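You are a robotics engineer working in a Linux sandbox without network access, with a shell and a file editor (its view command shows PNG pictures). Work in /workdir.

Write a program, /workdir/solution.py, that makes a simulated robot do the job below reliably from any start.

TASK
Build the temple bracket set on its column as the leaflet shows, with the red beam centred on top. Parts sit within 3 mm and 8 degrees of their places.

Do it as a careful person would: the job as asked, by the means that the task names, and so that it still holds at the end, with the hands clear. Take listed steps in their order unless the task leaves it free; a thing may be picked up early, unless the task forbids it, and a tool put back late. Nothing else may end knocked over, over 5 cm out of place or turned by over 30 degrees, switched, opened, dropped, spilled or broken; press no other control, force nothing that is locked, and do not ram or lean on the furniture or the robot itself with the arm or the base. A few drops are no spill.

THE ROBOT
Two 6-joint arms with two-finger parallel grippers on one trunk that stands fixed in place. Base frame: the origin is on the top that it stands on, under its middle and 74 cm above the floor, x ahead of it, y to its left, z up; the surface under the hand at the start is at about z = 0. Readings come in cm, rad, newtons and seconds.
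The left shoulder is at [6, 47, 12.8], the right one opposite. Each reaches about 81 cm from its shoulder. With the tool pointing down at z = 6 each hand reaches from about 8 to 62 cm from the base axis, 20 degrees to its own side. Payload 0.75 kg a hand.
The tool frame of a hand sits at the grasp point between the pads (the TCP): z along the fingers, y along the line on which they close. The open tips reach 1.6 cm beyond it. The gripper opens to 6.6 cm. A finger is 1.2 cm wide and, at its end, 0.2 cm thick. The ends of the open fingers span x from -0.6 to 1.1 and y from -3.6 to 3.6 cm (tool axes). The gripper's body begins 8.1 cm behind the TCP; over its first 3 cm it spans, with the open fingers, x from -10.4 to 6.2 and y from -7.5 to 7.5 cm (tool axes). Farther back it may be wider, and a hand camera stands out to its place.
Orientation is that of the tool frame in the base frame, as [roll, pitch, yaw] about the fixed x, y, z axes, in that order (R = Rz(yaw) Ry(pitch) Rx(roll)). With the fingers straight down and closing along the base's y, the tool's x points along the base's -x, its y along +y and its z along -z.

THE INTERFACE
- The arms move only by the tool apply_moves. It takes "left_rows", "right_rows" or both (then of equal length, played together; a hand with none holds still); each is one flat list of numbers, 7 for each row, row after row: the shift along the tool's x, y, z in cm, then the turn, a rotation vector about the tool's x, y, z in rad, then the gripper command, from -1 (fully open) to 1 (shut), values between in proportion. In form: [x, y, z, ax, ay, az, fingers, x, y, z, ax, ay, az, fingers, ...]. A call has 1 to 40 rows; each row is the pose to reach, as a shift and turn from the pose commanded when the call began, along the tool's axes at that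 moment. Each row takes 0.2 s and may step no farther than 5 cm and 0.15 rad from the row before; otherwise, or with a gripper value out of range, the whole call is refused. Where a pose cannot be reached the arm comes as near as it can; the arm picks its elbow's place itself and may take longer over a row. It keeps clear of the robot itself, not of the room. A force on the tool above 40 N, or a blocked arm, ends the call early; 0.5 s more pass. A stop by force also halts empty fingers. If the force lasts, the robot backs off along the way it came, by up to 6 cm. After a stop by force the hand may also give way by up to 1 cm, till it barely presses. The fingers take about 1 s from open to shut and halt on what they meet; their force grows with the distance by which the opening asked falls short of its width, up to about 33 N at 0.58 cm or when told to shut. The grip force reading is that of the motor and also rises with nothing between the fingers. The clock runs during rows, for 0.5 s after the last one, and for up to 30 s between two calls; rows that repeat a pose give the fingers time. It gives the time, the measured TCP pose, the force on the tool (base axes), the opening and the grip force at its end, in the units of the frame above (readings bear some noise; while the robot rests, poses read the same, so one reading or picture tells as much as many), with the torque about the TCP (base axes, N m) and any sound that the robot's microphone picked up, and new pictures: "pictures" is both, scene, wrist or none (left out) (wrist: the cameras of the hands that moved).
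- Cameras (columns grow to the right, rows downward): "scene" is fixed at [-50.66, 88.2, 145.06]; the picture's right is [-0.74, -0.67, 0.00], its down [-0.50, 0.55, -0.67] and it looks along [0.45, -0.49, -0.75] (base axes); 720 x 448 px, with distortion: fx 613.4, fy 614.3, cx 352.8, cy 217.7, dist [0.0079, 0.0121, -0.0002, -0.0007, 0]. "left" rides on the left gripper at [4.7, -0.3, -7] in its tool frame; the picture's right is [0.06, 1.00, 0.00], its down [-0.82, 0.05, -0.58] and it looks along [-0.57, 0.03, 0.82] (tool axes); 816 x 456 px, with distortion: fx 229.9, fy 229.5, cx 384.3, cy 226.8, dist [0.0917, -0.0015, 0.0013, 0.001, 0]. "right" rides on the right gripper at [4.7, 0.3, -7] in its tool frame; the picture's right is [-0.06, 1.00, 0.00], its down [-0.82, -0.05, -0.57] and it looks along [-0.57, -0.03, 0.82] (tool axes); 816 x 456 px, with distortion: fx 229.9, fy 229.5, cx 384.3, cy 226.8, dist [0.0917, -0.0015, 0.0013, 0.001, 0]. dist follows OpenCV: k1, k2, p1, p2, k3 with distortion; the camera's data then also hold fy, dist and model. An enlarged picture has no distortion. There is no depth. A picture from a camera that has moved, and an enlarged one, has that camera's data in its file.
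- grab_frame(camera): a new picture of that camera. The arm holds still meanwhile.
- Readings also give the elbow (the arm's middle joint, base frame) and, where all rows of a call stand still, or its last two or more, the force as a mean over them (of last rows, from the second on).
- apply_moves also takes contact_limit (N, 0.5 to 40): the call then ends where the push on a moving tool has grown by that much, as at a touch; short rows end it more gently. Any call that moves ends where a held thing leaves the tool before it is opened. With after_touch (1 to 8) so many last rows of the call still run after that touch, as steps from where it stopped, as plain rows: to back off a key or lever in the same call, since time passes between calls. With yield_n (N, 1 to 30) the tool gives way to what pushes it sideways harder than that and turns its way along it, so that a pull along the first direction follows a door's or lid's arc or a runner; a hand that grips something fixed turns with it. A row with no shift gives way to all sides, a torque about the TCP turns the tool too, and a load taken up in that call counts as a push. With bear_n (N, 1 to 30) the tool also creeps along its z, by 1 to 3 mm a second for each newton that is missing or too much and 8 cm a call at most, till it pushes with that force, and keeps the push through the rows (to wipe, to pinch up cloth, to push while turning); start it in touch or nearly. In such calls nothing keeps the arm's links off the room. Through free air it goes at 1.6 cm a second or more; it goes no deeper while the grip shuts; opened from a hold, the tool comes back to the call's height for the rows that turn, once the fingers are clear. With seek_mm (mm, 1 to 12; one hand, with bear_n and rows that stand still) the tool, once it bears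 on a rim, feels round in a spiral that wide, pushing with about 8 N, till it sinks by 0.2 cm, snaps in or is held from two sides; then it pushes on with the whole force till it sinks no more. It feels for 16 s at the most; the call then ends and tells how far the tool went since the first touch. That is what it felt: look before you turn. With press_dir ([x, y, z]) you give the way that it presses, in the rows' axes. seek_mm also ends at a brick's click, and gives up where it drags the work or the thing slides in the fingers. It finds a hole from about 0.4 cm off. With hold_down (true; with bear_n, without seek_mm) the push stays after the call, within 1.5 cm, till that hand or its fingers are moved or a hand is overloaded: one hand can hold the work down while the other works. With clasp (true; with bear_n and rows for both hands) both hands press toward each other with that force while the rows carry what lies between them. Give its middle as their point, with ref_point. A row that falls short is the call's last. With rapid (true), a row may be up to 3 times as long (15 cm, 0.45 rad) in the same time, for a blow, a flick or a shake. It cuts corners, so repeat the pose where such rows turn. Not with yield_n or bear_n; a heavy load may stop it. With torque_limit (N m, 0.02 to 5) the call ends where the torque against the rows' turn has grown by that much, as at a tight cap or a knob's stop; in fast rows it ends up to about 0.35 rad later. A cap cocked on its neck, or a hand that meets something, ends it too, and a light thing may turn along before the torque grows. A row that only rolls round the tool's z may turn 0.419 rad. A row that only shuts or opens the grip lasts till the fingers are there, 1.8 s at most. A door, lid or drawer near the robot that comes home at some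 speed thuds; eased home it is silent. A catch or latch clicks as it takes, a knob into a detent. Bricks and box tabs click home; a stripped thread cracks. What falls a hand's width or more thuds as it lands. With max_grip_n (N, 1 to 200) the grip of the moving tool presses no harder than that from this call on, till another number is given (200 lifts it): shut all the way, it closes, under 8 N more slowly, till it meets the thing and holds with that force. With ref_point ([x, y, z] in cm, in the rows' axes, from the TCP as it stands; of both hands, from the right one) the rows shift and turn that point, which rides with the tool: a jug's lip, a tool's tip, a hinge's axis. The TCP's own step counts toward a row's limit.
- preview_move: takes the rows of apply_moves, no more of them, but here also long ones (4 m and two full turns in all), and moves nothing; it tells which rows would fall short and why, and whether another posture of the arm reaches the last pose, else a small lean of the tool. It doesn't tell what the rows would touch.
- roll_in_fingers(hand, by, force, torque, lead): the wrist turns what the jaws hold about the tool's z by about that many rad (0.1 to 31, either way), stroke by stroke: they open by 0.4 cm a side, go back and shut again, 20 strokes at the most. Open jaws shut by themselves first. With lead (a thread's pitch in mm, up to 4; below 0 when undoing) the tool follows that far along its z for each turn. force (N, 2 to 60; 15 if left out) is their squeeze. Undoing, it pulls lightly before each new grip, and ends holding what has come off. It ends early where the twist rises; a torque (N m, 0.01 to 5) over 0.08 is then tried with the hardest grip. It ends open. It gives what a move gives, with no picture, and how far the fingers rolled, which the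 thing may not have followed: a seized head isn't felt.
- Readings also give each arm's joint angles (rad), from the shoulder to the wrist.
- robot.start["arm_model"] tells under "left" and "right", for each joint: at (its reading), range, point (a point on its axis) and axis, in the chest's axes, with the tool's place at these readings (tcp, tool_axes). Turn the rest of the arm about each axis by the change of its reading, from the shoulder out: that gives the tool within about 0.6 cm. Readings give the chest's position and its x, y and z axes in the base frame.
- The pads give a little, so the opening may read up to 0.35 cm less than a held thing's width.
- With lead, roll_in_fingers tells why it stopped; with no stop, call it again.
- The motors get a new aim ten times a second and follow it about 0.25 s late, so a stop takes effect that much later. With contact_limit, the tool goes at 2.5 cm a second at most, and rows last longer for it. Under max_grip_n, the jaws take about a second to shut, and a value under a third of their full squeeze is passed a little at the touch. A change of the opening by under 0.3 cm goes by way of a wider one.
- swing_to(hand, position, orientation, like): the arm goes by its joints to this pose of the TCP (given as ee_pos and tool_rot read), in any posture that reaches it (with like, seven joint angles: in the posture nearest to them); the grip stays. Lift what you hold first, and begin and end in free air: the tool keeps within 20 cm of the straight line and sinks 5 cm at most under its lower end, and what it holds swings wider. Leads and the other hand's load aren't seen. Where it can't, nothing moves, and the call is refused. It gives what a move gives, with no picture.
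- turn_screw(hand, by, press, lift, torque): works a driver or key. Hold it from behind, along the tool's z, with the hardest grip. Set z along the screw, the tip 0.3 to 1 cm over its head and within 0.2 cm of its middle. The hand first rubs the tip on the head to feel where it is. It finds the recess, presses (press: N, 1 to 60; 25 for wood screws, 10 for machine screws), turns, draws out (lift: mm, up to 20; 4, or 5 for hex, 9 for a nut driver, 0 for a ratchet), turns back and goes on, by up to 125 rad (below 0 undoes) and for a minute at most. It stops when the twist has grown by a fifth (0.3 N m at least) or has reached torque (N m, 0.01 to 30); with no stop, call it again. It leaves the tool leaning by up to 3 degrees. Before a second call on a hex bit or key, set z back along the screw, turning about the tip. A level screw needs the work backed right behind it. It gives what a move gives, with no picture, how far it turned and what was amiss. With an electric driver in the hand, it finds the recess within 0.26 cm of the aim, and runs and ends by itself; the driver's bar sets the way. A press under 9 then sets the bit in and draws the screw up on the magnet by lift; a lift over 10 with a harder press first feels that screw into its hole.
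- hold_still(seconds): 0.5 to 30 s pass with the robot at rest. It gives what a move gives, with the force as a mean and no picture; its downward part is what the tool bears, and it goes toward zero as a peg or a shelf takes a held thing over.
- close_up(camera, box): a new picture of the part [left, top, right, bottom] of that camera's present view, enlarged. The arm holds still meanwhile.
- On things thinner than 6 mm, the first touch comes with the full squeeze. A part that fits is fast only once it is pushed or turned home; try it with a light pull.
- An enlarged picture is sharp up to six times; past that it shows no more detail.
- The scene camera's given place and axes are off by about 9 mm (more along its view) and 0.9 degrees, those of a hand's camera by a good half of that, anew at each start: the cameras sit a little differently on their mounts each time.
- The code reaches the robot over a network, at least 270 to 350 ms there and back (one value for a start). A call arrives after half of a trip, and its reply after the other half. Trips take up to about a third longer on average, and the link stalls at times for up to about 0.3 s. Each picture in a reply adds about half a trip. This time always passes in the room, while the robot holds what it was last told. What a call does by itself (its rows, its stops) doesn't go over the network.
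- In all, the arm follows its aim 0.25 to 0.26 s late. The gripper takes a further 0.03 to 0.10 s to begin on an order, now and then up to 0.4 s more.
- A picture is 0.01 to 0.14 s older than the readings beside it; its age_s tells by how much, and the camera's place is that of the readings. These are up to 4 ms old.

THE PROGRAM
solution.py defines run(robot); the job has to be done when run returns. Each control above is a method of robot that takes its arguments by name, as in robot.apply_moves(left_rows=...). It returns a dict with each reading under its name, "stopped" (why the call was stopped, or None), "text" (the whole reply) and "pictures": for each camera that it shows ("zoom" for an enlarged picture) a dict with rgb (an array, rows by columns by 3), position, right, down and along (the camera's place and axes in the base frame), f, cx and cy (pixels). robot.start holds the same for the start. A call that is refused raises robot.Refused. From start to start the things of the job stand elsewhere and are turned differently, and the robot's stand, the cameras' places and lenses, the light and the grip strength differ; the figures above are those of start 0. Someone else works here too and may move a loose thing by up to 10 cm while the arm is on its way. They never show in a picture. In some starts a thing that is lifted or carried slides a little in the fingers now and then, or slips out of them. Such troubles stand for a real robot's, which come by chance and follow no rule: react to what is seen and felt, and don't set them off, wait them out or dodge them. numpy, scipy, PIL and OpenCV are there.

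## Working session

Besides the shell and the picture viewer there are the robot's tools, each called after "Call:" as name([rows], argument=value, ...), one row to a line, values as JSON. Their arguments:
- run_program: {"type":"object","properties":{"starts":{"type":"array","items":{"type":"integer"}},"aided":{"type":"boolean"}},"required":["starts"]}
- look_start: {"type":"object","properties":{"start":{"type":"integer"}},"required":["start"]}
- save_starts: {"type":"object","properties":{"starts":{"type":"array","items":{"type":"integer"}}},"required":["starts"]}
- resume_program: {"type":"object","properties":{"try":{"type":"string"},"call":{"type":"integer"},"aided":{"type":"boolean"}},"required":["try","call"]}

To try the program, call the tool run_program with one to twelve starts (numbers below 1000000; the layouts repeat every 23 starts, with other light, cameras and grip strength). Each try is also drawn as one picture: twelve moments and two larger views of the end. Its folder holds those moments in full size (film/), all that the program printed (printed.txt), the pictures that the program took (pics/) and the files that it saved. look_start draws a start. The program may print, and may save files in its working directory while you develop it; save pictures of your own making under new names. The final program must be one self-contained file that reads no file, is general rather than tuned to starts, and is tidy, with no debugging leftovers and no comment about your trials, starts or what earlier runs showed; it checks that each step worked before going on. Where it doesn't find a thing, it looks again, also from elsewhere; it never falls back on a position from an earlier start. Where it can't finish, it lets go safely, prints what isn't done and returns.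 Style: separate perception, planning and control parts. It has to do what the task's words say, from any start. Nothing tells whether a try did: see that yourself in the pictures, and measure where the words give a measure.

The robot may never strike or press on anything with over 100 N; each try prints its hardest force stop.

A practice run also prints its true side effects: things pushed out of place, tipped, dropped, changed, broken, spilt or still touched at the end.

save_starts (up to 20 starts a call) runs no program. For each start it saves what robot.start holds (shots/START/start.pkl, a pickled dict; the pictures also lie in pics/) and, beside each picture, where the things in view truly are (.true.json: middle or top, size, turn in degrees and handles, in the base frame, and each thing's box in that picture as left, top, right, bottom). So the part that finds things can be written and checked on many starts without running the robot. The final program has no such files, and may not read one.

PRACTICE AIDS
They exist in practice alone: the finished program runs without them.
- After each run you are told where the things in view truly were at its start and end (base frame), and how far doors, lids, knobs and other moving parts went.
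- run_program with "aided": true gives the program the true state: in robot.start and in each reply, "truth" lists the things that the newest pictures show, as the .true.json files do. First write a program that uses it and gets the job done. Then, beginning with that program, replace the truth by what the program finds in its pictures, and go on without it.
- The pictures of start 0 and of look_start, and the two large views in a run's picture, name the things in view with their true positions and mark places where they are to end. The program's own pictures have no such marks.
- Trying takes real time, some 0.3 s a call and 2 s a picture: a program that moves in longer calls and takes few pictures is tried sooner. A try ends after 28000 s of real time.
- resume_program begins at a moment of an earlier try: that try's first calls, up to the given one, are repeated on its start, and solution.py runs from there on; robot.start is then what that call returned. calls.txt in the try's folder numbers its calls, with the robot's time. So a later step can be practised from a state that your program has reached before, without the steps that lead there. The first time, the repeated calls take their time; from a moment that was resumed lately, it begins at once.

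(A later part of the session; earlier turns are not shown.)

Call:
run_program(starts=[258,259,260,261,262,263,264,265,266,267,268,269])

```text
start 258: the program ran to its end; ended at 1236 s after 867 calls; force stops 0; side effects: none; picture: runs/048_start258/film.png
truly, at the start (base frame, cm): stone-footed column middle [35.2, -10.7, 4.5], turned -102.0 degrees; large bearing block middle [21.5, -16.5, 1.8], turned 21.0 degrees; short reddish arm middle [13.5, 19.7, 1.6], turned 144.0 degrees; short black arm middle [26.1, 7.9, 1.6], turned 50.0 degrees; long reddish arm middle [34.7, 22.5, 1.6], turned -90.0 degrees; long black arm middle [42.1, 16.9, 1.6], turned -107.0 degrees; small bearing block middle [13.5, -12.1, 1.2], turned 29.0 degrees; small bearing block middle [20.3, -8.7, 1.2], turned -89.0 degrees; small bearing block middle [38.2, -22.0, 1.2], turned -90.0 degrees; small bearing block middle [30.4, -40.8, 1.2], turned 15.0 degrees; small bearing block middle [38.2, -37.9, 1.2], turned 123.0 degrees; small bearing block middle [24.8, -43.2, 1.2], turned 58.0 degrees; small bearing block middle [49.8, -36.4, 1.2], turned -162.0 degrees; eave beam middle [47.3, -11.9, 1.2], turned 98.0 degrees; lattice panel middle [39.8, 49.2, 6.5], turned 0.0 degrees; plain panel middle [39.8, 44.7, 6.5], turned 0.0 degrees
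truly, at the end (base frame, cm): stone-footed column middle [35.2, -10.7, 4.5], turned -102.0 degrees; large bearing block middle [35.3, -10.7, 9.6], turned 168.0 degrees; short reddish arm middle [35.3, -10.7, 11.4], turned 78.0 degrees; short black arm middle [35.2, -10.8, 11.4], turned 168.0 degrees; long reddish arm middle [35.3, -10.7, 15.3], turned 78.0 degrees; long black arm middle [35.3, -10.7, 15.3], turned 168.0 degrees; small bearing block middle [36.4, -5.5, 13.5], turned -102.0 degrees; small bearing block middle [40.4, -11.9, 13.6], turned -12.0 degrees; small bearing block middle [30.1, -9.6, 13.6], turned -12.0 degrees; small bearing block middle [34.1, -15.9, 13.5], turned 78.0 degrees; small bearing block middle [35.3, -10.7, 17.4], turned 78.0 degrees; small bearing block middle [37.1, -1.9, 17.4], turned -102.0 degrees; small bearing block middle [33.4, -19.5, 17.4], turned -102.0 degrees; eave beam middle [35.2, -10.7, 18.8], turned 78.0 degrees; plain panel middle [39.8, 44.7, 6.5], turned 0.0 degrees; lattice panel middle [39.8, 49.2, 6.5], turned 0.0 degrees
Setback: the short black arm does not show under the hand
Setback: the short black arm is not where it was
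Setback: the right arm was stopped: stopped in row 1 (right hand): the held thing left the tool; the commanded pose is now the measured one
Setback: the short black arm does not show in the hand
Setback: the left arm was stopped: stopped in row 1 (left hand): the held thing left the tool; the commanded pose is now the measured one
Setback: the short black arm does not show in the hand
Setback: the right arm was stopped: stopped in row 1 (right hand): the held thing left the tool; the commanded pose is now the measured one

start 259: the program ran to its end; ended at 1093 s after 807 calls; force stops 0; side effects: none; picture: runs/048_start259/film.png
truly, at the start (base frame, cm): stone-footed column middle [40.1, -18.7, 4.5], turned 20.0 degrees; large bearing block middle [23.7, -0.3, 1.8], turned -101.0 degrees; short reddish arm middle [17.6, 17.3, 1.6], turned -92.0 degrees; short black arm middle [28.4, 14.7, 1.6], turned -102.0 degrees; long reddish arm middle [38.8, 23.5, 1.6], turned 87.0 degrees; long black arm middle [44.9, 13.6, 1.6], turned -84.0 degrees; small bearing block middle [38.1, 7.3, 1.2], turned -42.0 degrees; small bearing block middle [35.8, -0.8, 1.2], turned -73.0 degrees; small bearing block middle [30.0, -7.7, 1.2], turned -142.0 degrees; small bearing block middle [22.2, -10.6, 1.2], turned 82.0 degrees; small bearing block middle [37.5, -40.8, 1.2], turned 137.0 degrees; small bearing block middle [27.7, -47.8, 1.2], turned -117.0 degrees; eave beam middle [46.6, -43.4, 1.2], turned -82.0 degrees; leaflet middle [64.0, -7.6, 13.3], turned -87.0 degrees; censer lid middle [28.3, 39.0, 1.5], turned -90.0 degrees; leaf halo middle [39.8, 40.2, 6.6], turned 0.0 degrees
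truly, at the end (base frame, cm): stone-footed column middle [40.1, -18.7, 4.5], turned 20.0 degrees; large bearing block middle [40.1, -18.8, 9.6], turned -161.0 degrees; short reddish arm middle [40.1, -18.8, 11.4], turned -160.0 degrees; short black arm middle [40.1, -18.8, 11.4], turned -70.0 degrees; long reddish arm middle [40.1, -18.8, 15.3], turned 20.0 degrees; long black arm middle [40.1, -18.8, 15.3], turned 110.0 degrees; small bearing block middle [31.7, -21.8, 17.4], turned -160.0 degrees; small bearing block middle [41.9, -23.8, 13.6], turned -70.0 degrees; small bearing block middle [38.3, -13.8, 13.6], turned -70.0 degrees; small bearing block middle [45.1, -17.0, 13.5], turned 20.0 degrees; small bearing block middle [35.1, -20.6, 13.6], turned 20.0 degrees; small bearing block middle [40.1, -18.8, 17.4], turned -160.0 degrees; small bearing block middle [48.6, -15.8, 17.4], turned -160.0 degrees; eave beam middle [40.1, -18.8, 18.8], turned -160.0 degrees; plain panel middle [39.8, 44.8, 6.5], turned 0.0 degrees; leaf halo middle [39.8, 40.2, 6.6], turned 0.0 degrees

start 260: the program ran to its end; ended at 1785 s after 907 calls; force stops 0; side effects: none; picture: runs/048_start260/film.png
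truly, at the start (base frame, cm): stone-footed column middle [42.7, -20.9, 4.5], turned -177.0 degrees; large bearing block middle [40.7, 7.0, 1.8], turned 117.0 degrees; short reddish arm middle [20.9, 4.7, 1.6], turned 100.0 degrees; short black arm middle [44.9, 24.1, 1.6], turned -63.0 degrees; long reddish arm middle [30.2, -2.7, 1.6], turned 76.0 degrees; long black arm middle [12.9, 6.2, 1.6], turned 75.0 degrees; small bearing block middle [37.8, -1.7, 1.2], turned 134.0 degrees; small bearing block middle [20.3, -30.0, 1.2], turned -10.0 degrees; small bearing block middle [31.2, -50.6, 1.2], turned -5.0 degrees; small bearing block middle [38.0, -48.9, 1.2], turned 132.0 degrees; small bearing block middle [41.5, -35.3, 1.2], turned 65.0 degrees; small bearing block middle [21.7, -24.0, 1.2], turned -50.0 degrees; small bearing block middle [22.0, -41.1, 1.2], turned -11.0 degrees; eave beam middle [48.7, -47.2, 1.2], turned 93.0 degrees; arch panel middle [39.8, 48.6, 6.5], turned 0.0 degrees; lattice panel middle [39.8, 44.2, 6.5], turned 0.0 degrees
truly, at the end (base frame, cm): stone-footed column middle [42.7, -20.9, 4.5], turned -177.0 degrees; large bearing block middle [42.7, -20.9, 9.6], turned 93.0 degrees; short reddish arm middle [42.7, -20.9, 11.4], turned -177.0 degrees; short black arm middle [42.8, -20.9, 11.4], turned 93.0 degrees; long reddish arm middle [42.8, -20.8, 15.3], turned 3.0 degrees; long black arm middle [42.8, -20.9, 15.3], turned -87.0 degrees; small bearing block middle [43.1, -26.3, 13.6], turned 93.0 degrees; small bearing block middle [37.4, -21.2, 13.5], turned -177.0 degrees; small bearing block middle [42.8, -20.8, 17.4], turned 3.0 degrees; small bearing block middle [51.7, -20.4, 17.4], turned -177.0 degrees; small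 bearing block middle [42.5, -15.6, 13.6], turned 93.0 degrees; small bearing block middle [48.1, -20.6, 13.5], turned -177.0 degrees; small bearing block middle [33.8, -21.3, 17.4], turned -177.0 degrees; eave beam middle [42.7, -20.8, 18.8], turned 3.0 degrees; arch panel middle [39.8, 48.6, 6.5], turned 0.0 degrees; lattice panel middle [39.8, 44.2, 6.5], turned 0.0 degrees
Setback: the short black arm cannot be taken
Setback: the short black arm does not show under the hand
Setback: the short black arm is not to be seen

start 261: the program ran to its end; ended at 1078 s after 808 calls; force stops 0; side effects: none; picture: runs/048_start261/film.png
truly, at the start (base frame, cm): stone-footed column middle [41.3, -0.2, 4.5], turned -158.0 degrees; large bearing block middle [31.0, -13.7, 1.8], turned -67.0 degrees; short reddish arm middle [21.3, 0.9, 1.6], turned 107.0 degrees; short black arm middle [32.4, 19.9, 1.6], turned -83.0 degrees; long reddish arm middle [42.8, 19.0, 1.6], turned -111.0 degrees; long black arm middle [10.7, 22.3, 1.6], turned 149.0 degrees; small bearing block middle [19.1, -17.8, 1.2], turned -143.0 degrees; small bearing block middle [28.5, -40.9, 1.2], turned -47.0 degrees; small bearing block middle [43.6, -18.0, 1.2], turned -56.0 degrees; small bearing block middle [30.9, -28.8, 1.2], turned 57.0 degrees; small bearing block middle [17.8, -33.9, 1.2], turned 12.0 degrees; small bearing block middle [46.8, -52.5, 1.2], turned 115.0 degrees; small bearing block middle [20.9, -45.4, 1.2], turned -6.0 degrees; eave beam middle [49.9, -41.8, 1.2], turned -9.0 degrees; lattice panel middle [39.8, 49.2, 6.5], turned 0.0 degrees; plain panel middle [39.8, 44.8, 6.5], turned 0.0 degrees
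truly, at the end (base frame, cm): stone-footed column middle [41.3, -0.2, 4.5], turned -158.0 degrees; large bearing block middle [41.3, -0.2, 9.6], turned -68.0 degrees; short reddish arm middle [41.4, -0.3, 11.4], turned 22.0 degrees; short black arm middle [41.4, -0.3, 11.4], turned 112.0 degrees; long reddish arm middle [41.4, -0.3, 15.3], turned 22.0 degrees; long black arm middle [41.4, -0.3, 15.3], turned -68.0 degrees; small bearing block middle [43.4, -5.2, 13.6], turned 112.0 degrees; small bearing block middle [36.4, -2.3, 13.5], turned -158.0 degrees; small bearing block middle [39.4, 4.6, 13.6], turned 112.0 degrees; small bearing block middle [41.5, -0.2, 17.4], turned -158.0 degrees; small bearing block middle [49.8, 3.1, 17.4], turned 22.0 degrees; small bearing block middle [46.3, 1.7, 13.5], turned -158.0 degrees; small bearing block middle [33.1, -3.6, 17.4], turned -158.0 degrees; eave beam middle [41.4, -0.3, 18.8], turned 22.0 degrees; plain panel middle [39.8, 44.8, 6.5], turned 0.0 degrees; lattice panel middle [39.8, 49.2, 6.5], turned 0.0 degrees

start 262: the program ran to its end; ended at 973 s after 738 calls; force stops 0; side effects: none; picture: runs/048_start262/film.png
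truly, at the start (base frame, cm): stone-footed column middle [40.5, -1.3, 4.5], turned 6.0 degrees; large bearing block middle [32.1, -27.1, 1.8], turned 95.0 degrees; short reddish arm middle [17.6, -4.9, 1.6], turned -176.0 degrees; short black arm middle [23.0, 17.1, 1.6], turned -70.0 degrees; long reddish arm middle [38.2, 19.2, 1.6], turned 128.0 degrees; long black arm middle [61.0, 21.7, 1.6], turned -80.0 degrees; small bearing block middle [36.7, -11.7, 1.2], turned -95.0 degrees; small bearing block middle [42.2, -15.7, 1.2], turned 110.0 degrees; small bearing block middle [27.8, -42.1, 1.2], turned -96.0 degrees; small bearing block middle [30.4, -13.5, 1.2], turned 169.0 degrees; small bearing block middle [18.9, -14.9, 1.2], turned 50.0 degrees; small bearing block middle [25.5, -19.3, 1.2], turned -79.0 degrees; small bearing block middle [48.6, -40.3, 1.2], turned -36.0 degrees; eave beam middle [48.3, -23.9, 1.2], turned -88.0 degrees; leaflet middle [64.1, -18.1, 13.3], turned -93.0 degrees; leaf halo middle [39.8, 40.2, 6.6], turned 0.0 degrees
truly, at the end (base frame, cm): stone-footed column middle [40.5, -1.3, 4.5], turned 6.0 degrees; large bearing block middle [40.5, -1.4, 9.6], turned -174.0 degrees; short reddish arm middle [40.4, -1.4, 11.4], turned 6.0 degrees; short black arm middle [40.5, -1.4, 11.4], turned 96.0 degrees; long reddish arm middle [40.5, -1.3, 15.3], turned 6.0 degrees; long black arm middle [40.5, -1.3, 15.3], turned -84.0 degrees; small bearing block middle [39.9, 3.9, 13.6], turned -84.0 degrees; small bearing block middle [41.0, -6.6, 13.6], turned 96.0 degrees; small bearing block middle [35.2, -1.9, 13.5], turned -174.0 degrees; small bearing block middle [45.7, -0.8, 13.5], turned -174.0 degrees; small bearing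 block middle [49.4, -0.4, 17.4], turned 6.0 degrees; small bearing block middle [40.5, -1.3, 17.4], turned 6.0 degrees; small bearing block middle [31.5, -2.3, 17.4], turned -174.0 degrees; eave beam middle [40.5, -1.3, 18.8], turned -174.0 degrees; plain panel middle [39.8, 44.8, 6.5], turned 0.0 degrees; leaf halo middle [39.8, 40.2, 6.6], turned 0.0 degrees

start 263: the program ran to its end; ended at 1042 s after 824 calls; force stops 0; side effects: none; picture: runs/048_start263/film.png
truly, at the start (base frame, cm): stone-footed column middle [38.3, -16.5, 4.5], turned -54.0 degrees; large bearing block middle [29.5, 0.8, 1.8], turned 159.0 degrees; short reddish arm middle [18.0, 5.4, 1.6], turned 64.0 degrees; short black arm middle [31.9, 13.4, 1.6], turned 89.0 degrees; long reddish arm middle [37.5, 18.1, 1.6], turned 80.0 degrees; long black arm middle [45.0, 6.2, 1.6], turned -93.0 degrees; small bearing block middle [25.8, -40.2, 1.2], turned 38.0 degrees; small bearing block middle [29.2, -31.2, 1.2], turned -127.0 degrees; small bearing block middle [43.7, -29.6, 1.2], turned -120.0 degrees; small bearing block middle [18.7, -42.5, 1.2], turned -60.0 degrees; small bearing block middle [25.9, -11.6, 1.2], turned 171.0 degrees; small bearing block middle [20.1, -23.6, 1.2], turned 60.0 degrees; small bearing block middle [47.8, -47.7, 1.2], turned 16.0 degrees; eave beam middle [31.3, -54.6, 1.2], turned 166.0 degrees; leaflet middle [59.0, -15.6, 13.3], turned -88.0 degrees; leaf halo middle [34.8, 35.2, 6.6], turned 0.0 degrees
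truly, at the end (base frame, cm): stone-footed column middle [38.3, -16.5, 4.5], turned -54.0 degrees; large bearing block middle [38.3, -16.5, 9.6], turned -144.0 degrees; short reddish arm middle [38.3, -16.5, 11.4], turned 126.0 degrees; short black arm middle [38.2, -16.5, 11.4], turned 37.0 degrees; long reddish arm middle [38.2, -16.4, 15.3], turned 127.0 degrees; long black arm middle [38.2, -16.4, 15.3], turned -143.0 degrees; small bearing block middle [38.3, -16.4, 17.4], turned 127.0 degrees; small bearing block middle [35.1, -12.3, 13.5], turned -53.0 degrees; small bearing block middle [42.5, -13.3, 13.6], turned 37.0 degrees; small bearing block middle [43.6, -23.6, 17.4], turned 127.0 degrees; small bearing block middle [34.0, -19.6, 13.6], turned -143.0 degrees; small bearing block middle [41.4, -20.8, 13.5], turned 127.0 degrees; small bearing block middle [32.9, -9.2, 17.4], turned 127.0 degrees; eave beam middle [38.3, -16.4, 18.8], turned 127.0 degrees; arch panel middle [34.8, 48.6, 6.5], turned 0.0 degrees; lattice panel middle [34.8, 44.2, 6.5], turned 0.0 degrees
Setback: the right arm was stopped: stopped in row 1 (right hand): the held thing left the tool; the commanded pose is now the measured one
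Setback: the right arm was stopped: stopped in row 2 (right hand): the held thing left the tool; the commanded pose is now the measured one

start 264: the program ran to its end; ended at 907 s after 701 calls; force stops 0; side effects: none; picture: runs/048_start264/film.png
truly, at the start (base frame, cm): stone-footed column middle [19.6, -7.1, 4.5], turned 7.0 degrees; large bearing block middle [24.4, 6.0, 1.8], turned 162.0 degrees; short reddish arm middle [8.2, 16.2, 1.6], turned 138.0 degrees; short black arm middle [25.2, 15.3, 1.6], turned -152.0 degrees; long reddish arm middle [37.2, 15.8, 1.6], turned 88.0 degrees; long black arm middle [46.4, 7.9, 1.6], turned -61.0 degrees; small bearing block middle [41.2, -41.9, 1.2], turned 134.0 degrees; small bearing block middle [44.7, -15.1, 1.2], turned -23.0 degrees; small bearing block middle [48.6, -47.6, 1.2], turned 91.0 degrees; small bearing block middle [33.0, -23.8, 1.2], turned -20.0 degrees; small bearing block middle [33.9, -29.6, 1.2], turned -34.0 degrees; small bearing block middle [21.6, -30.3, 1.2], turned 83.0 degrees; small bearing block middle [29.3, -54.0, 1.2], turned -36.0 degrees; eave beam middle [52.7, -35.7, 1.2], turned 173.0 degrees; lattice panel middle [39.8, 49.2, 6.5], turned 0.0 degrees; plain panel middle [39.8, 44.8, 6.5], turned 0.0 degrees
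truly, at the end (base frame, cm): stone-footed column middle [19.6, -7.0, 4.5], turned 7.0 degrees; large bearing block middle [19.6, -6.9, 9.6], turned -174.0 degrees; short reddish arm middle [19.5, -7.0, 11.4], turned 6.0 degrees; short black arm middle [19.5, -6.9, 11.4], turned 97.0 degrees; long reddish arm middle [19.5, -7.0, 15.3], turned 6.0 degrees; long black arm middle [19.5, -7.0, 15.3], turned -83.0 degrees; small bearing block middle [20.2, -12.2, 13.6], turned 97.0 degrees; small bearing block middle [14.3, -7.6, 13.5], turned -173.0 degrees; small bearing block middle [24.8, -6.4, 13.5], turned 7.0 degrees; small bearing block middle [18.9, -1.7, 13.6], turned -83.0 degrees; small bearing block middle [19.6, -7.0, 17.4], turned -173.0 degrees; small bearing block middle [28.5, -6.0, 17.4], turned -174.0 degrees; small bearing block middle [10.6, -8.0, 17.4], turned -174.0 degrees; eave beam middle [19.6, -7.0, 18.8], turned 6.0 degrees; plain panel middle [39.8, 44.8, 6.5], turned 0.0 degrees; lattice panel middle [39.8, 49.2, 6.5], turned 0.0 degrees

start 265: the program ran to its end; ended at 822 s after 676 calls; force stops 0; side effects: none; picture: runs/048_start265/film.png
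truly, at the start (base frame, cm): stone-footed column middle [27.2, -3.2, 4.5], turned 173.0 degrees; large bearing block middle [10.9, -18.8, 1.8], turned -69.0 degrees; short reddish arm middle [11.5, 16.7, 1.6], turned 113.0 degrees; short black arm middle [25.3, 7.5, 1.6], turned 178.0 degrees; long reddish arm middle [40.3, 14.7, 1.6], turned -176.0 degrees; long black arm middle [48.2, -1.9, 1.6], turned -94.0 degrees; small bearing block middle [20.1, -52.4, 1.2], turned -15.0 degrees; small bearing block middle [26.9, -21.6, 1.2], turned 131.0 degrees; small bearing block middle [50.2, -23.4, 1.2], turned -147.0 degrees; small bearing block middle [41.6, -36.7, 1.2], turned 24.0 degrees; small bearing block middle [38.4, -10.6, 1.2], turned -162.0 degrees; small bearing block middle [23.5, -32.4, 1.2], turned -164.0 degrees; small bearing block middle [43.0, -24.0, 1.2], turned -160.0 degrees; eave beam middle [58.3, -37.8, 1.2], turned -6.0 degrees; lattice panel middle [39.8, 49.2, 6.5], turned 0.0 degrees; plain panel middle [39.8, 44.7, 6.5], turned 0.0 degrees
truly, at the end (base frame, cm): stone-footed column middle [27.2, -3.2, 4.5], turned 173.0 degrees; large bearing block middle [27.1, -3.3, 9.6], turned 83.0 degrees; short reddish arm middle [27.2, -3.2, 11.4], turned -7.0 degrees; short black arm middle [27.2, -3.2, 11.4], turned 83.0 degrees; long reddish arm middle [27.2, -3.2, 15.3], turned -7.0 degrees; long black arm middle [27.1, -3.2, 15.3], turned -97.0 degrees; small bearing block middle [36.1, -4.3, 17.4], turned 173.0 degrees; small bearing block middle [27.8, 2.0, 13.6], turned 84.0 degrees; small bearing block middle [18.2, -2.1, 17.4], turned -7.0 degrees; small bearing block middle [32.5, -3.8, 13.5], turned -7.0 degrees; small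 bearing block middle [26.5, -8.5, 13.6], turned 83.0 degrees; small bearing block middle [21.9, -2.6, 13.5], turned -7.0 degrees; small bearing block middle [27.1, -3.2, 17.4], turned 173.0 degrees; eave beam middle [27.1, -3.2, 18.8], turned -7.0 degrees; plain panel middle [39.8, 44.7, 6.5], turned 0.0 degrees; lattice panel middle [39.8, 49.2, 6.5], turned 0.0 degrees

start 266: the program ran to its end; ended at 796 s after 653 calls; force stops 0; side effects: none; picture: runs/048_start266/film.png
truly, at the start (base frame, cm): stone-footed column middle [18.1, -8.0, 4.5], turned -27.0 degrees; large bearing block middle [14.7, 7.6, 1.8], turned 6.0 degrees; short reddish arm middle [28.8, 11.7, 1.6], turned -61.0 degrees; short black arm middle [9.7, 22.2, 1.6], turned 175.0 degrees; long reddish arm middle [48.5, 21.6, 1.6], turned 121.0 degrees; long black arm middle [34.0, -12.8, 1.6], turned 102.0 degrees; small bearing block middle [34.4, -41.3, 1.2], turned -31.0 degrees; small bearing block middle [46.9, -20.4, 1.2], turned -71.0 degrees; small bearing block middle [26.9, -38.0, 1.2], turned 6.0 degrees; small bearing block middle [32.0, -55.6, 1.2], turned -30.0 degrees; small bearing block middle [25.3, -24.0, 1.2], turned 70.0 degrees; small bearing block middle [32.3, -31.0, 1.2], turned -144.0 degrees; small bearing block middle [43.0, -10.9, 1.2], turned 43.0 degrees; eave beam middle [43.7, -47.8, 1.2], turned 107.0 degrees; arch panel middle [39.8, 48.6, 6.5], turned 0.0 degrees; lattice panel middle [39.8, 44.2, 6.5], turned 0.0 degrees
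truly, at the end (base frame, cm): stone-footed column middle [18.1, -8.0, 4.5], turned -27.0 degrees; large bearing block middle [18.1, -8.0, 9.6], turned -27.0 degrees; short reddish arm middle [18.1, -8.0, 11.4], turned 153.0 degrees; short black arm middle [18.0, -8.0, 11.4], turned 63.0 degrees; long reddish arm middle [18.0, -8.0, 15.3], turned 153.0 degrees; long black arm middle [18.0, -8.0, 15.3], turned 63.0 degrees; small bearing block middle [26.0, -12.0, 17.4], turned -27.0 degrees; small bearing block middle [9.9, -3.9, 17.4], turned -27.0 degrees; small bearing block middle [22.8, -10.4, 13.5], turned 153.0 degrees; small bearing block middle [18.0, -8.0, 17.4], turned -27.0 degrees; small bearing block middle [15.6, -12.7, 13.6], turned 63.0 degrees; small bearing block middle [13.3, -5.6, 13.5], turned -27.0 degrees; small bearing block middle [20.4, -3.3, 13.6], turned 63.0 degrees; eave beam middle [18.1, -8.1, 18.8], turned -27.0 degrees; arch panel middle [39.8, 48.6, 6.5], turned 0.0 degrees; lattice panel middle [39.8, 44.2, 6.5], turned 0.0 degrees

start 267: the program ran to its end; ended at 1112 s after 824 calls; force stops 0; side effects: none; picture: runs/048_start267/film.png
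truly, at the start (base frame, cm): stone-footed column middle [31.2, -14.5, 4.5], turned -133.0 degrees; large bearing block middle [52.9, 21.9, 1.8], turned 96.0 degrees; short reddish arm middle [6.6, 20.0, 1.6], turned -45.0 degrees; short black arm middle [28.8, 23.4, 1.6], turned 131.0 degrees; long reddish arm middle [45.8, 20.7, 1.6], turned 94.0 degrees; long black arm middle [40.2, 2.4, 1.6], turned -11.0 degrees; small bearing block middle [39.8, -39.6, 1.2], turned 64.0 degrees; small bearing block middle [16.2, -6.5, 1.2], turned -20.0 degrees; small bearing block middle [45.9, -23.6, 1.2], turned -137.0 degrees; small bearing block middle [43.8, -52.6, 1.2], turned 21.0 degrees; small bearing block middle [33.8, -41.4, 1.2], turned 118.0 degrees; small bearing block middle [24.5, -42.5, 1.2], turned 18.0 degrees; small bearing block middle [37.5, -52.4, 1.2], turned 170.0 degrees; eave beam middle [38.9, -31.9, 1.2], turned 173.0 degrees; lattice panel middle [39.8, 49.2, 6.5], turned 0.0 degrees; plain panel middle [39.8, 44.7, 6.5], turned 0.0 degrees
truly, at the end (base frame, cm): stone-footed column middle [31.2, -14.5, 4.5], turned -133.0 degrees; large bearing block middle [31.3, -14.4, 9.6], turned 47.0 degrees; short reddish arm middle [31.3, -14.4, 11.4], turned -133.0 degrees; short black arm middle [31.3, -14.4, 11.4], turned -43.0 degrees; long reddish arm middle [31.2, -14.4, 15.3], turned -133.0 degrees; long black arm middle [31.2, -14.4, 15.3], turned 137.0 degrees; small bearing block middle [34.9, -10.5, 13.5], turned 47.0 degrees; small bearing block middle [27.4, -10.8, 13.6], turned -43.0 degrees; small bearing block middle [35.1, -18.0, 13.6], turned 137.0 degrees; small bearing block middle [25.1, -21.0, 17.4], turned 47.0 degrees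; small bearing block middle [31.2, -14.5, 17.4], turned 47.0 degrees; small bearing block middle [27.7, -18.3, 13.5], turned 47.0 degrees; small bearing block middle [37.4, -7.9, 17.4], turned -133.0 degrees; eave beam middle [31.3, -14.4, 18.8], turned -133.0 degrees; plain panel middle [39.8, 44.7, 6.5], turned 0.0 degrees; lattice panel middle [39.8, 49.2, 6.5], turned 0.0 degrees
Setback: the right arm was stopped: stopped in row 10 (right hand): the held thing left the tool; the commanded pose is now the measured one
Setback: the right arm was stopped: stopped in row 1 (right hand): the held thing left the tool; the commanded pose is now the measured one
Setback: the right arm was stopped: stopped in row 2 (right hand): the held thing left the tool; the commanded pose is now the measured one

start 268: the program ran to its end; ended at 1168 s after 944 calls; force stops 0; side effects: none; picture: runs/048_start268/film.png
truly, at the start (base frame, cm): stone-footed column middle [34.6, -6.8, 4.5], turned -66.0 degrees; large bearing block middle [19.4, 10.1, 1.8], turned -50.0 degrees; short reddish arm middle [16.0, 21.4, 1.6], turned 135.0 degrees; short black arm middle [35.3, 27.7, 1.6], turned -108.0 degrees; long reddish arm middle [42.8, 15.1, 1.6], turned -95.0 degrees; long black arm middle [48.7, 19.8, 1.6], turned 96.0 degrees; small bearing block middle [16.9, -13.4, 1.2], turned 76.0 degrees; small bearing block middle [15.3, -37.5, 1.2], turned -151.0 degrees; small bearing block middle [29.9, -44.7, 1.2], turned 146.0 degrees; small bearing block middle [18.2, -22.0, 1.2], turned -58.0 degrees; small bearing block middle [30.2, -39.1, 1.2], turned -9.0 degrees; small bearing block middle [35.9, -23.1, 1.2], turned 109.0 degrees; small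 bearing block middle [45.3, -20.1, 1.2], turned 34.0 degrees; eave beam middle [47.8, -36.9, 1.2], turned -99.0 degrees; leaflet middle [63.4, -6.7, 13.3], turned -90.0 degrees; leaf halo middle [39.8, 40.2, 6.6], turned 0.0 degrees
truly, at the end (base frame, cm): stone-footed column middle [34.6, -6.8, 4.5], turned -66.0 degrees; large bearing block middle [34.7, -6.7, 9.6], turned 24.0 degrees; short reddish arm middle [34.7, -6.8, 11.4], turned -66.0 degrees; short black arm middle [34.7, -6.7, 11.4], turned 24.0 degrees; long reddish arm middle [34.7, -6.7, 15.3], turned -66.0 degrees; long black arm middle [34.7, -6.6, 15.3], turned 24.0 degrees; small bearing block middle [32.5, -1.9, 13.5], turned 114.0 degrees; small bearing block middle [38.4, -14.9, 17.4], turned 114.0 degrees; small bearing block middle [31.0, 1.6, 17.4], turned 114.0 degrees; small bearing block middle [34.7, -6.6, 17.4], turned 114.0 degrees; small bearing block middle [36.9, -11.6, 13.5], turned -66.0 degrees; small bearing block middle [29.8, -8.8, 13.6], turned -156.0 degrees; small bearing block middle [39.5, -4.5, 13.6], turned 24.0 degrees; eave beam middle [34.7, -6.6, 18.8], turned 114.0 degrees; plain panel middle [39.8, 44.7, 6.5], turned 0.0 degrees; lattice panel middle [39.8, 49.2, 6.5], turned 0.0 degrees
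Setback: the short reddish arm does not sit right
Setback: the short black arm is not where it was

start 269: the program ran to its end; ended at 942 s after 758 calls; force stops 0; side effects: none; picture: runs/048_start269/film.png
truly, at the start (base frame, cm): stone-footed column middle [32.9, -10.7, 4.5], turned -84.0 degrees; large bearing block middle [21.6, -15.8, 1.8], turned -66.0 degrees; short reddish arm middle [31.4, 14.8, 1.6], turned 6.0 degrees; short black arm middle [14.7, -7.6, 1.6], turned -178.0 degrees; long reddish arm middle [43.5, 9.6, 1.6], turned -88.0 degrees; long black arm middle [7.9, 16.5, 1.6], turned 59.0 degrees; small bearing block middle [38.1, -22.1, 1.2], turned -116.0 degrees; small bearing block middle [26.1, -41.5, 1.2], turned -42.0 degrees; small bearing block middle [40.7, -28.4, 1.2], turned 23.0 degrees; small bearing block middle [17.7, -34.5, 1.2], turned 73.0 degrees; small bearing block middle [22.5, -51.2, 1.2], turned -67.0 degrees; small bearing block middle [36.6, -45.9, 1.2], turned -94.0 degrees; small bearing block middle [45.7, -18.5, 1.2], turned 93.0 degrees; eave beam middle [35.0, -34.9, 1.2], turned -2.0 degrees; plain panel middle [34.8, 44.8, 6.5], turned 0.0 degrees; lattice panel middle [34.8, 49.2, 6.5], turned 0.0 degrees
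truly, at the end (base frame, cm): stone-footed column middle [32.9, -10.7, 4.5], turned -84.0 degrees; large bearing block middle [32.9, -10.7, 9.6], turned 7.0 degrees; short reddish arm middle [32.9, -10.7, 11.4], turned -84.0 degrees; short black arm middle [32.8, -10.7, 11.4], turned 6.0 degrees; long reddish arm middle [32.9, -10.8, 15.3], turned -84.0 degrees; long black arm middle [32.9, -10.8, 15.3], turned 6.0 degrees; small bearing block middle [27.6, -11.4, 13.6], turned 6.0 degrees; small bearing block middle [32.9, -10.8, 17.4], turned -84.0 degrees; small bearing block middle [32.3, -5.4, 13.5], turned 96.0 degrees; small bearing block middle [31.9, -1.9, 17.4], turned -84.0 degrees; small bearing block middle [33.8, -19.7, 17.4], turned 96.0 degrees; small bearing block middle [33.4, -16.0, 13.5], turned -84.0 degrees; small bearing block middle [38.1, -10.2, 13.6], turned -174.0 degrees; eave beam middle [32.8, -10.7, 18.8], turned -84.0 degrees; plain panel middle [34.8, 44.8, 6.5], turned 0.0 degrees; lattice panel middle [34.8, 49.2, 6.5], turned 0.0 degrees
```

```bash
cd /workdir && cat > chk48.py <<'EOF'
import numpy as np
D={
258:((35.2,-10.7,-102),[(35.3,-10.7,9.6,168),(35.3,-10.7,11.4,78),(35.2,-10.8,11.4,168),(35.3,-10.7,15.3,78),(35.3,-10.7,15.3,168)],[(36.4,-5.5,13.5,-102),(40.4,-11.9,13.6,-12),(30.1,-9.6,13.6,-12),(34.1,-15.9,13.5,78),(35.3,-10.7,17.4,78),(37.1,-1.9,17.4,-102),(33.4,-19.5,17.4,-102)],(35.2,-10.7,18.8,78)),
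259:((40.1,-18.7,20),[(40.1,-18.8,9.6,-161),(40.1,-18.8,11.4,-160),(40.1,-18.8,11.4,-70),(40.1,-18.8,15.3,20),(40.1,-18.8,15.3,110)],[(31.7,-21.8,17.4,-160),(41.9,-23.8,13.6,-70),(38.3,-13.8,13.6,-70),(45.1,-17.0,13.5,20),(35.1,-20.6,13.6,20),(40.1,-18.8,17.4,-160),(48.6,-15.8,17.4,-160)],(40.1,-18.8,18.8,-160)),
260:((42.7,-20.9,-177),[(42.7,-20.9,9.6,93),(42.7,-20.9,11.4,-177),(42.8,-20.9,11.4,93),(42.8,-20.8,15.3,3),(42.8,-20.9,15.3,-87)],[(43.1,-26.3,13.6,93),(37.4,-21.2,13.5,-177),(42.8,-20.8,17.4,3),(51.7,-20.4,17.4,-177),(42.5,-15.6,13.6,93),(48.1,-20.6,13.5,-177),(33.8,-21.3,17.4,-177)],(42.7,-20.8,18.8,3)),
261:((41.3,-0.2,-158),[(41.3,-0.2,9.6,-68),(41.4,-0.3,11.4,22),(41.4,-0.3,11.4,112),(41.4,-0.3,15.3,22),(41.4,-0.3,15.3,-68)],[(43.4,-5.2,13.6,112),(36.4,-2.3,13.5,-158),(39.4,4.6,13.6,112),(41.5,-0.2,17.4,-158),(49.8,3.1,17.4,22),(46.3,1.7,13.5,-158),(33.1,-3.6,17.4,-158)],(41.4,-0.3,18.8,22)),
262:((40.5,-1.3,6),[(40.5,-1.4,9.6,-174),(40.4,-1.4,11.4,6),(40.5,-1.4,11.4,96),(40.5,-1.3,15.3,6),(40.5,-1.3,15.3,-84)],[(39.9,3.9,13.6,-84),(41.0,-6.6,13.6,96),(35.2,-1.9,13.5,-174),(45.7,-0.8,13.5,-174),(49.4,-0.4,17.4,6),(40.5,-1.3,17.4,6),(31.5,-2.3,17.4,-174)],(40.5,-1.3,18.8,-174)),
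263:((38.3,-16.5,-54),[(38.3,-16.5,9.6,-144),(38.3,-16.5,11.4,126),(38.2,-16.5,11.4,37),(38.2,-16.4,15.3,127),(38.2,-16.4,15.3,-143)],[(38.3,-16.4,17.4,127),(35.1,-12.3,13.5,-53),(42.5,-13.3,13.6,37),(43.6,-23.6,17.4,127),(34.0,-19.6,13.6,-143),(41.4,-20.8,13.5,127),(32.9,-9.2,17.4,127)],(38.3,-16.4,18.8,127)),
264:((19.6,-7.0,7),[(19.6,-6.9,9.6,-174),(19.5,-7.0,11.4,6),(19.5,-6.9,11.4,97),(19.5,-7.0,15.3,6),(19.5,-7.0,15.3,-83)],[(20.2,-12.2,13.6,97),(14.3,-7.6,13.5,-173),(24.8,-6.4,13.5,7),(18.9,-1.7,13.6,-83),(19.6,-7.0,17.4,-173),(28.5,-6.0,17.4,-174),(10.6,-8.0,17.4,-174)],(19.6,-7.0,18.8,6)),
265:((27.2,-3.2,173),[(27.1,-3.3,9.6,83),(27.2,-3.2,11.4,-7),(27.2,-3.2,11.4,83),(27.2,-3.2,15.3,-7),(27.1,-3.2,15.3,-97)],[(36.1,-4.3,17.4,173),(27.8,2.0,13.6,84),(18.2,-2.1,17.4,-7),(32.5,-3.8,13.5,-7),(26.5,-8.5,13.6,83),(21.9,-2.6,13.5,-7),(27.1,-3.2,17.4,173)],(27.1,-3.2,18.8,-7)),
266:((18.1,-8.0,-27),[(18.1,-8.0,9.6,-27),(18.1,-8.0,11.4,153),(18.0,-8.0,11.4,63),(18.0,-8.0,15.3,153),(18.0,-8.0,15.3,63)],[(26.0,-12.0,17.4,-27),(9.9,-3.9,17.4,-27),(22.8,-10.4,13.5,153),(18.0,-8.0,17.4,-27),(15.6,-12.7,13.6,63),(13.3,-5.6,13.5,-27),(20.4,-3.3,13.6,63)],(18.1,-8.1,18.8,-27)),
267:((31.2,-14.5,-133),[(31.3,-14.4,9.6,47),(31.3,-14.4,11.4,-133),(31.3,-14.4,11.4,-43),(31.2,-14.4,15.3,-133),(31.2,-14.4,15.3,137)],[(34.9,-10.5,13.5,47),(27.4,-10.8,13.6,-43),(35.1,-18.0,13.6,137),(25.1,-21.0,17.4,47),(31.2,-14.5,17.4,47),(27.7,-18.3,13.5,47),(37.4,-7.9,17.4,-133)],(31.3,-14.4,18.8,-133)),
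268:((34.6,-6.8,-66),[(34.7,-6.7,9.6,24),(34.7,-6.8,11.4,-66),(34.7,-6.7,11.4,24),(34.7,-6.7,15.3,-66),(34.7,-6.6,15.3,24)],[(32.5,-1.9,13.5,114),(38.4,-14.9,17.4,114),(31.0,1.6,17.4,114),(34.7,-6.6,17.4,114),(36.9,-11.6,13.5,-66),(29.8,-8.8,13.6,-156),(39.5,-4.5,13.6,24)],(34.7,-6.6,18.8,114)),
269:((32.9,-10.7,-84),[(32.9,-10.7,9.6,7),(32.9,-10.7,11.4,-84),(32.8,-10.7,11.4,6),(32.9,-10.8,15.3,-84),(32.9,-10.8,15.3,6)],[(27.6,-11.4,13.6,6),(32.9,-10.8,17.4,-84),(32.3,-5.4,13.5,96),(31.9,-1.9,17.4,-84),(33.8,-19.7,17.4,96),(33.4,-16.0,13.5,-84),(38.1,-10.2,13.6,-174)],(32.8,-10.7,18.8,-84)),
}
w=lambda a,p:abs((a+p/2)%p-p/2)
for s,((cx,cy,cw),big,small,beam) in D.items():
    a=np.radians(cw);R=np.array([[np.cos(a),np.sin(a)],[-np.sin(a),np.cos(a)]])
    loc=lambda p:np.r_[R@[p[0]-cx,p[1]-cy],p[2]]
    d=[];t=[]
    for p,(z,y,per) in zip(big+[beam],[(9.6,0,90),(11.4,0,180),(11.4,90,180),(15.3,0,180),(15.3,90,180),(18.8,0,180)]):
        d.append(np.linalg.norm(loc(p)-[0,0,z]));t.append(w(p[3]-cw-y,per))
    bd=d[-1]
    P=[(5.34,0,13.55,0),(-5.34,0,13.55,0),(0,5.34,13.55,90),(0,-5.34,13.55,90),(0,0,17.4,0),(9.04,0,17.4,0),(-9.04,0,17.4,0)];used=set()
    for p in small:
        e=[np.linalg.norm(loc(p)-q[:3]) for q in P];k=int(np.argmin(e));used.add(k);d.append(e[k]);t.append(w(p[3]-cw-P[k][3],180))
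    print(s,'pegs filled',len(used),'worst %.1f mm %d deg, beam %.1f mm'%(10*max(d),max(t),10*bd))
EOF
python3 chk48.py; ls runs/048_start260 | head; for s in 258 260 263 267 268; do echo $s; grep -c -i "thud" runs/048_start$s/calls.txt; done; head -5 runs/048_start260/calls.txt | cut -c1-200
```

```text
258 pegs filled 7 worst 1.3 mm 0 deg, beam 0.0 mm
259 pegs filled 7 worst 1.9 mm 1 deg, beam 1.0 mm
260 pegs filled 7 worst 1.5 mm 0 deg, beam 1.0 mm
261 pegs filled 7 worst 2.0 mm 0 deg, beam 1.4 mm
262 pegs filled 7 worst 1.4 mm 0 deg, beam 0.0 mm
263 pegs filled 7 worst 2.1 mm 1 deg, beam 1.0 mm
264 pegs filled 7 worst 1.4 mm 1 deg, beam 0.0 mm
265 pegs filled 7 worst 1.4 mm 1 deg, beam 1.0 mm
266 pegs filled 7 worst 1.9 mm 0 deg, beam 1.0 mm
267 pegs filled 7 worst 1.8 mm 0 deg, beam 1.4 mm
268 pegs filled 7 worst 2.2 mm 0 deg, beam 2.2 mm
269 pegs filled 7 worst 2.0 mm 1 deg, beam 1.0 mm
calls.txt
film
film.png
pics
printed.txt
solution.py
258
0
260
0
263
0
267
0
268
0
1 1.4 s apply_moves
2 1.7 s close_up
3 5.0 s apply_moves
4 5.3 s close_up
5 7.3 s close_up
```

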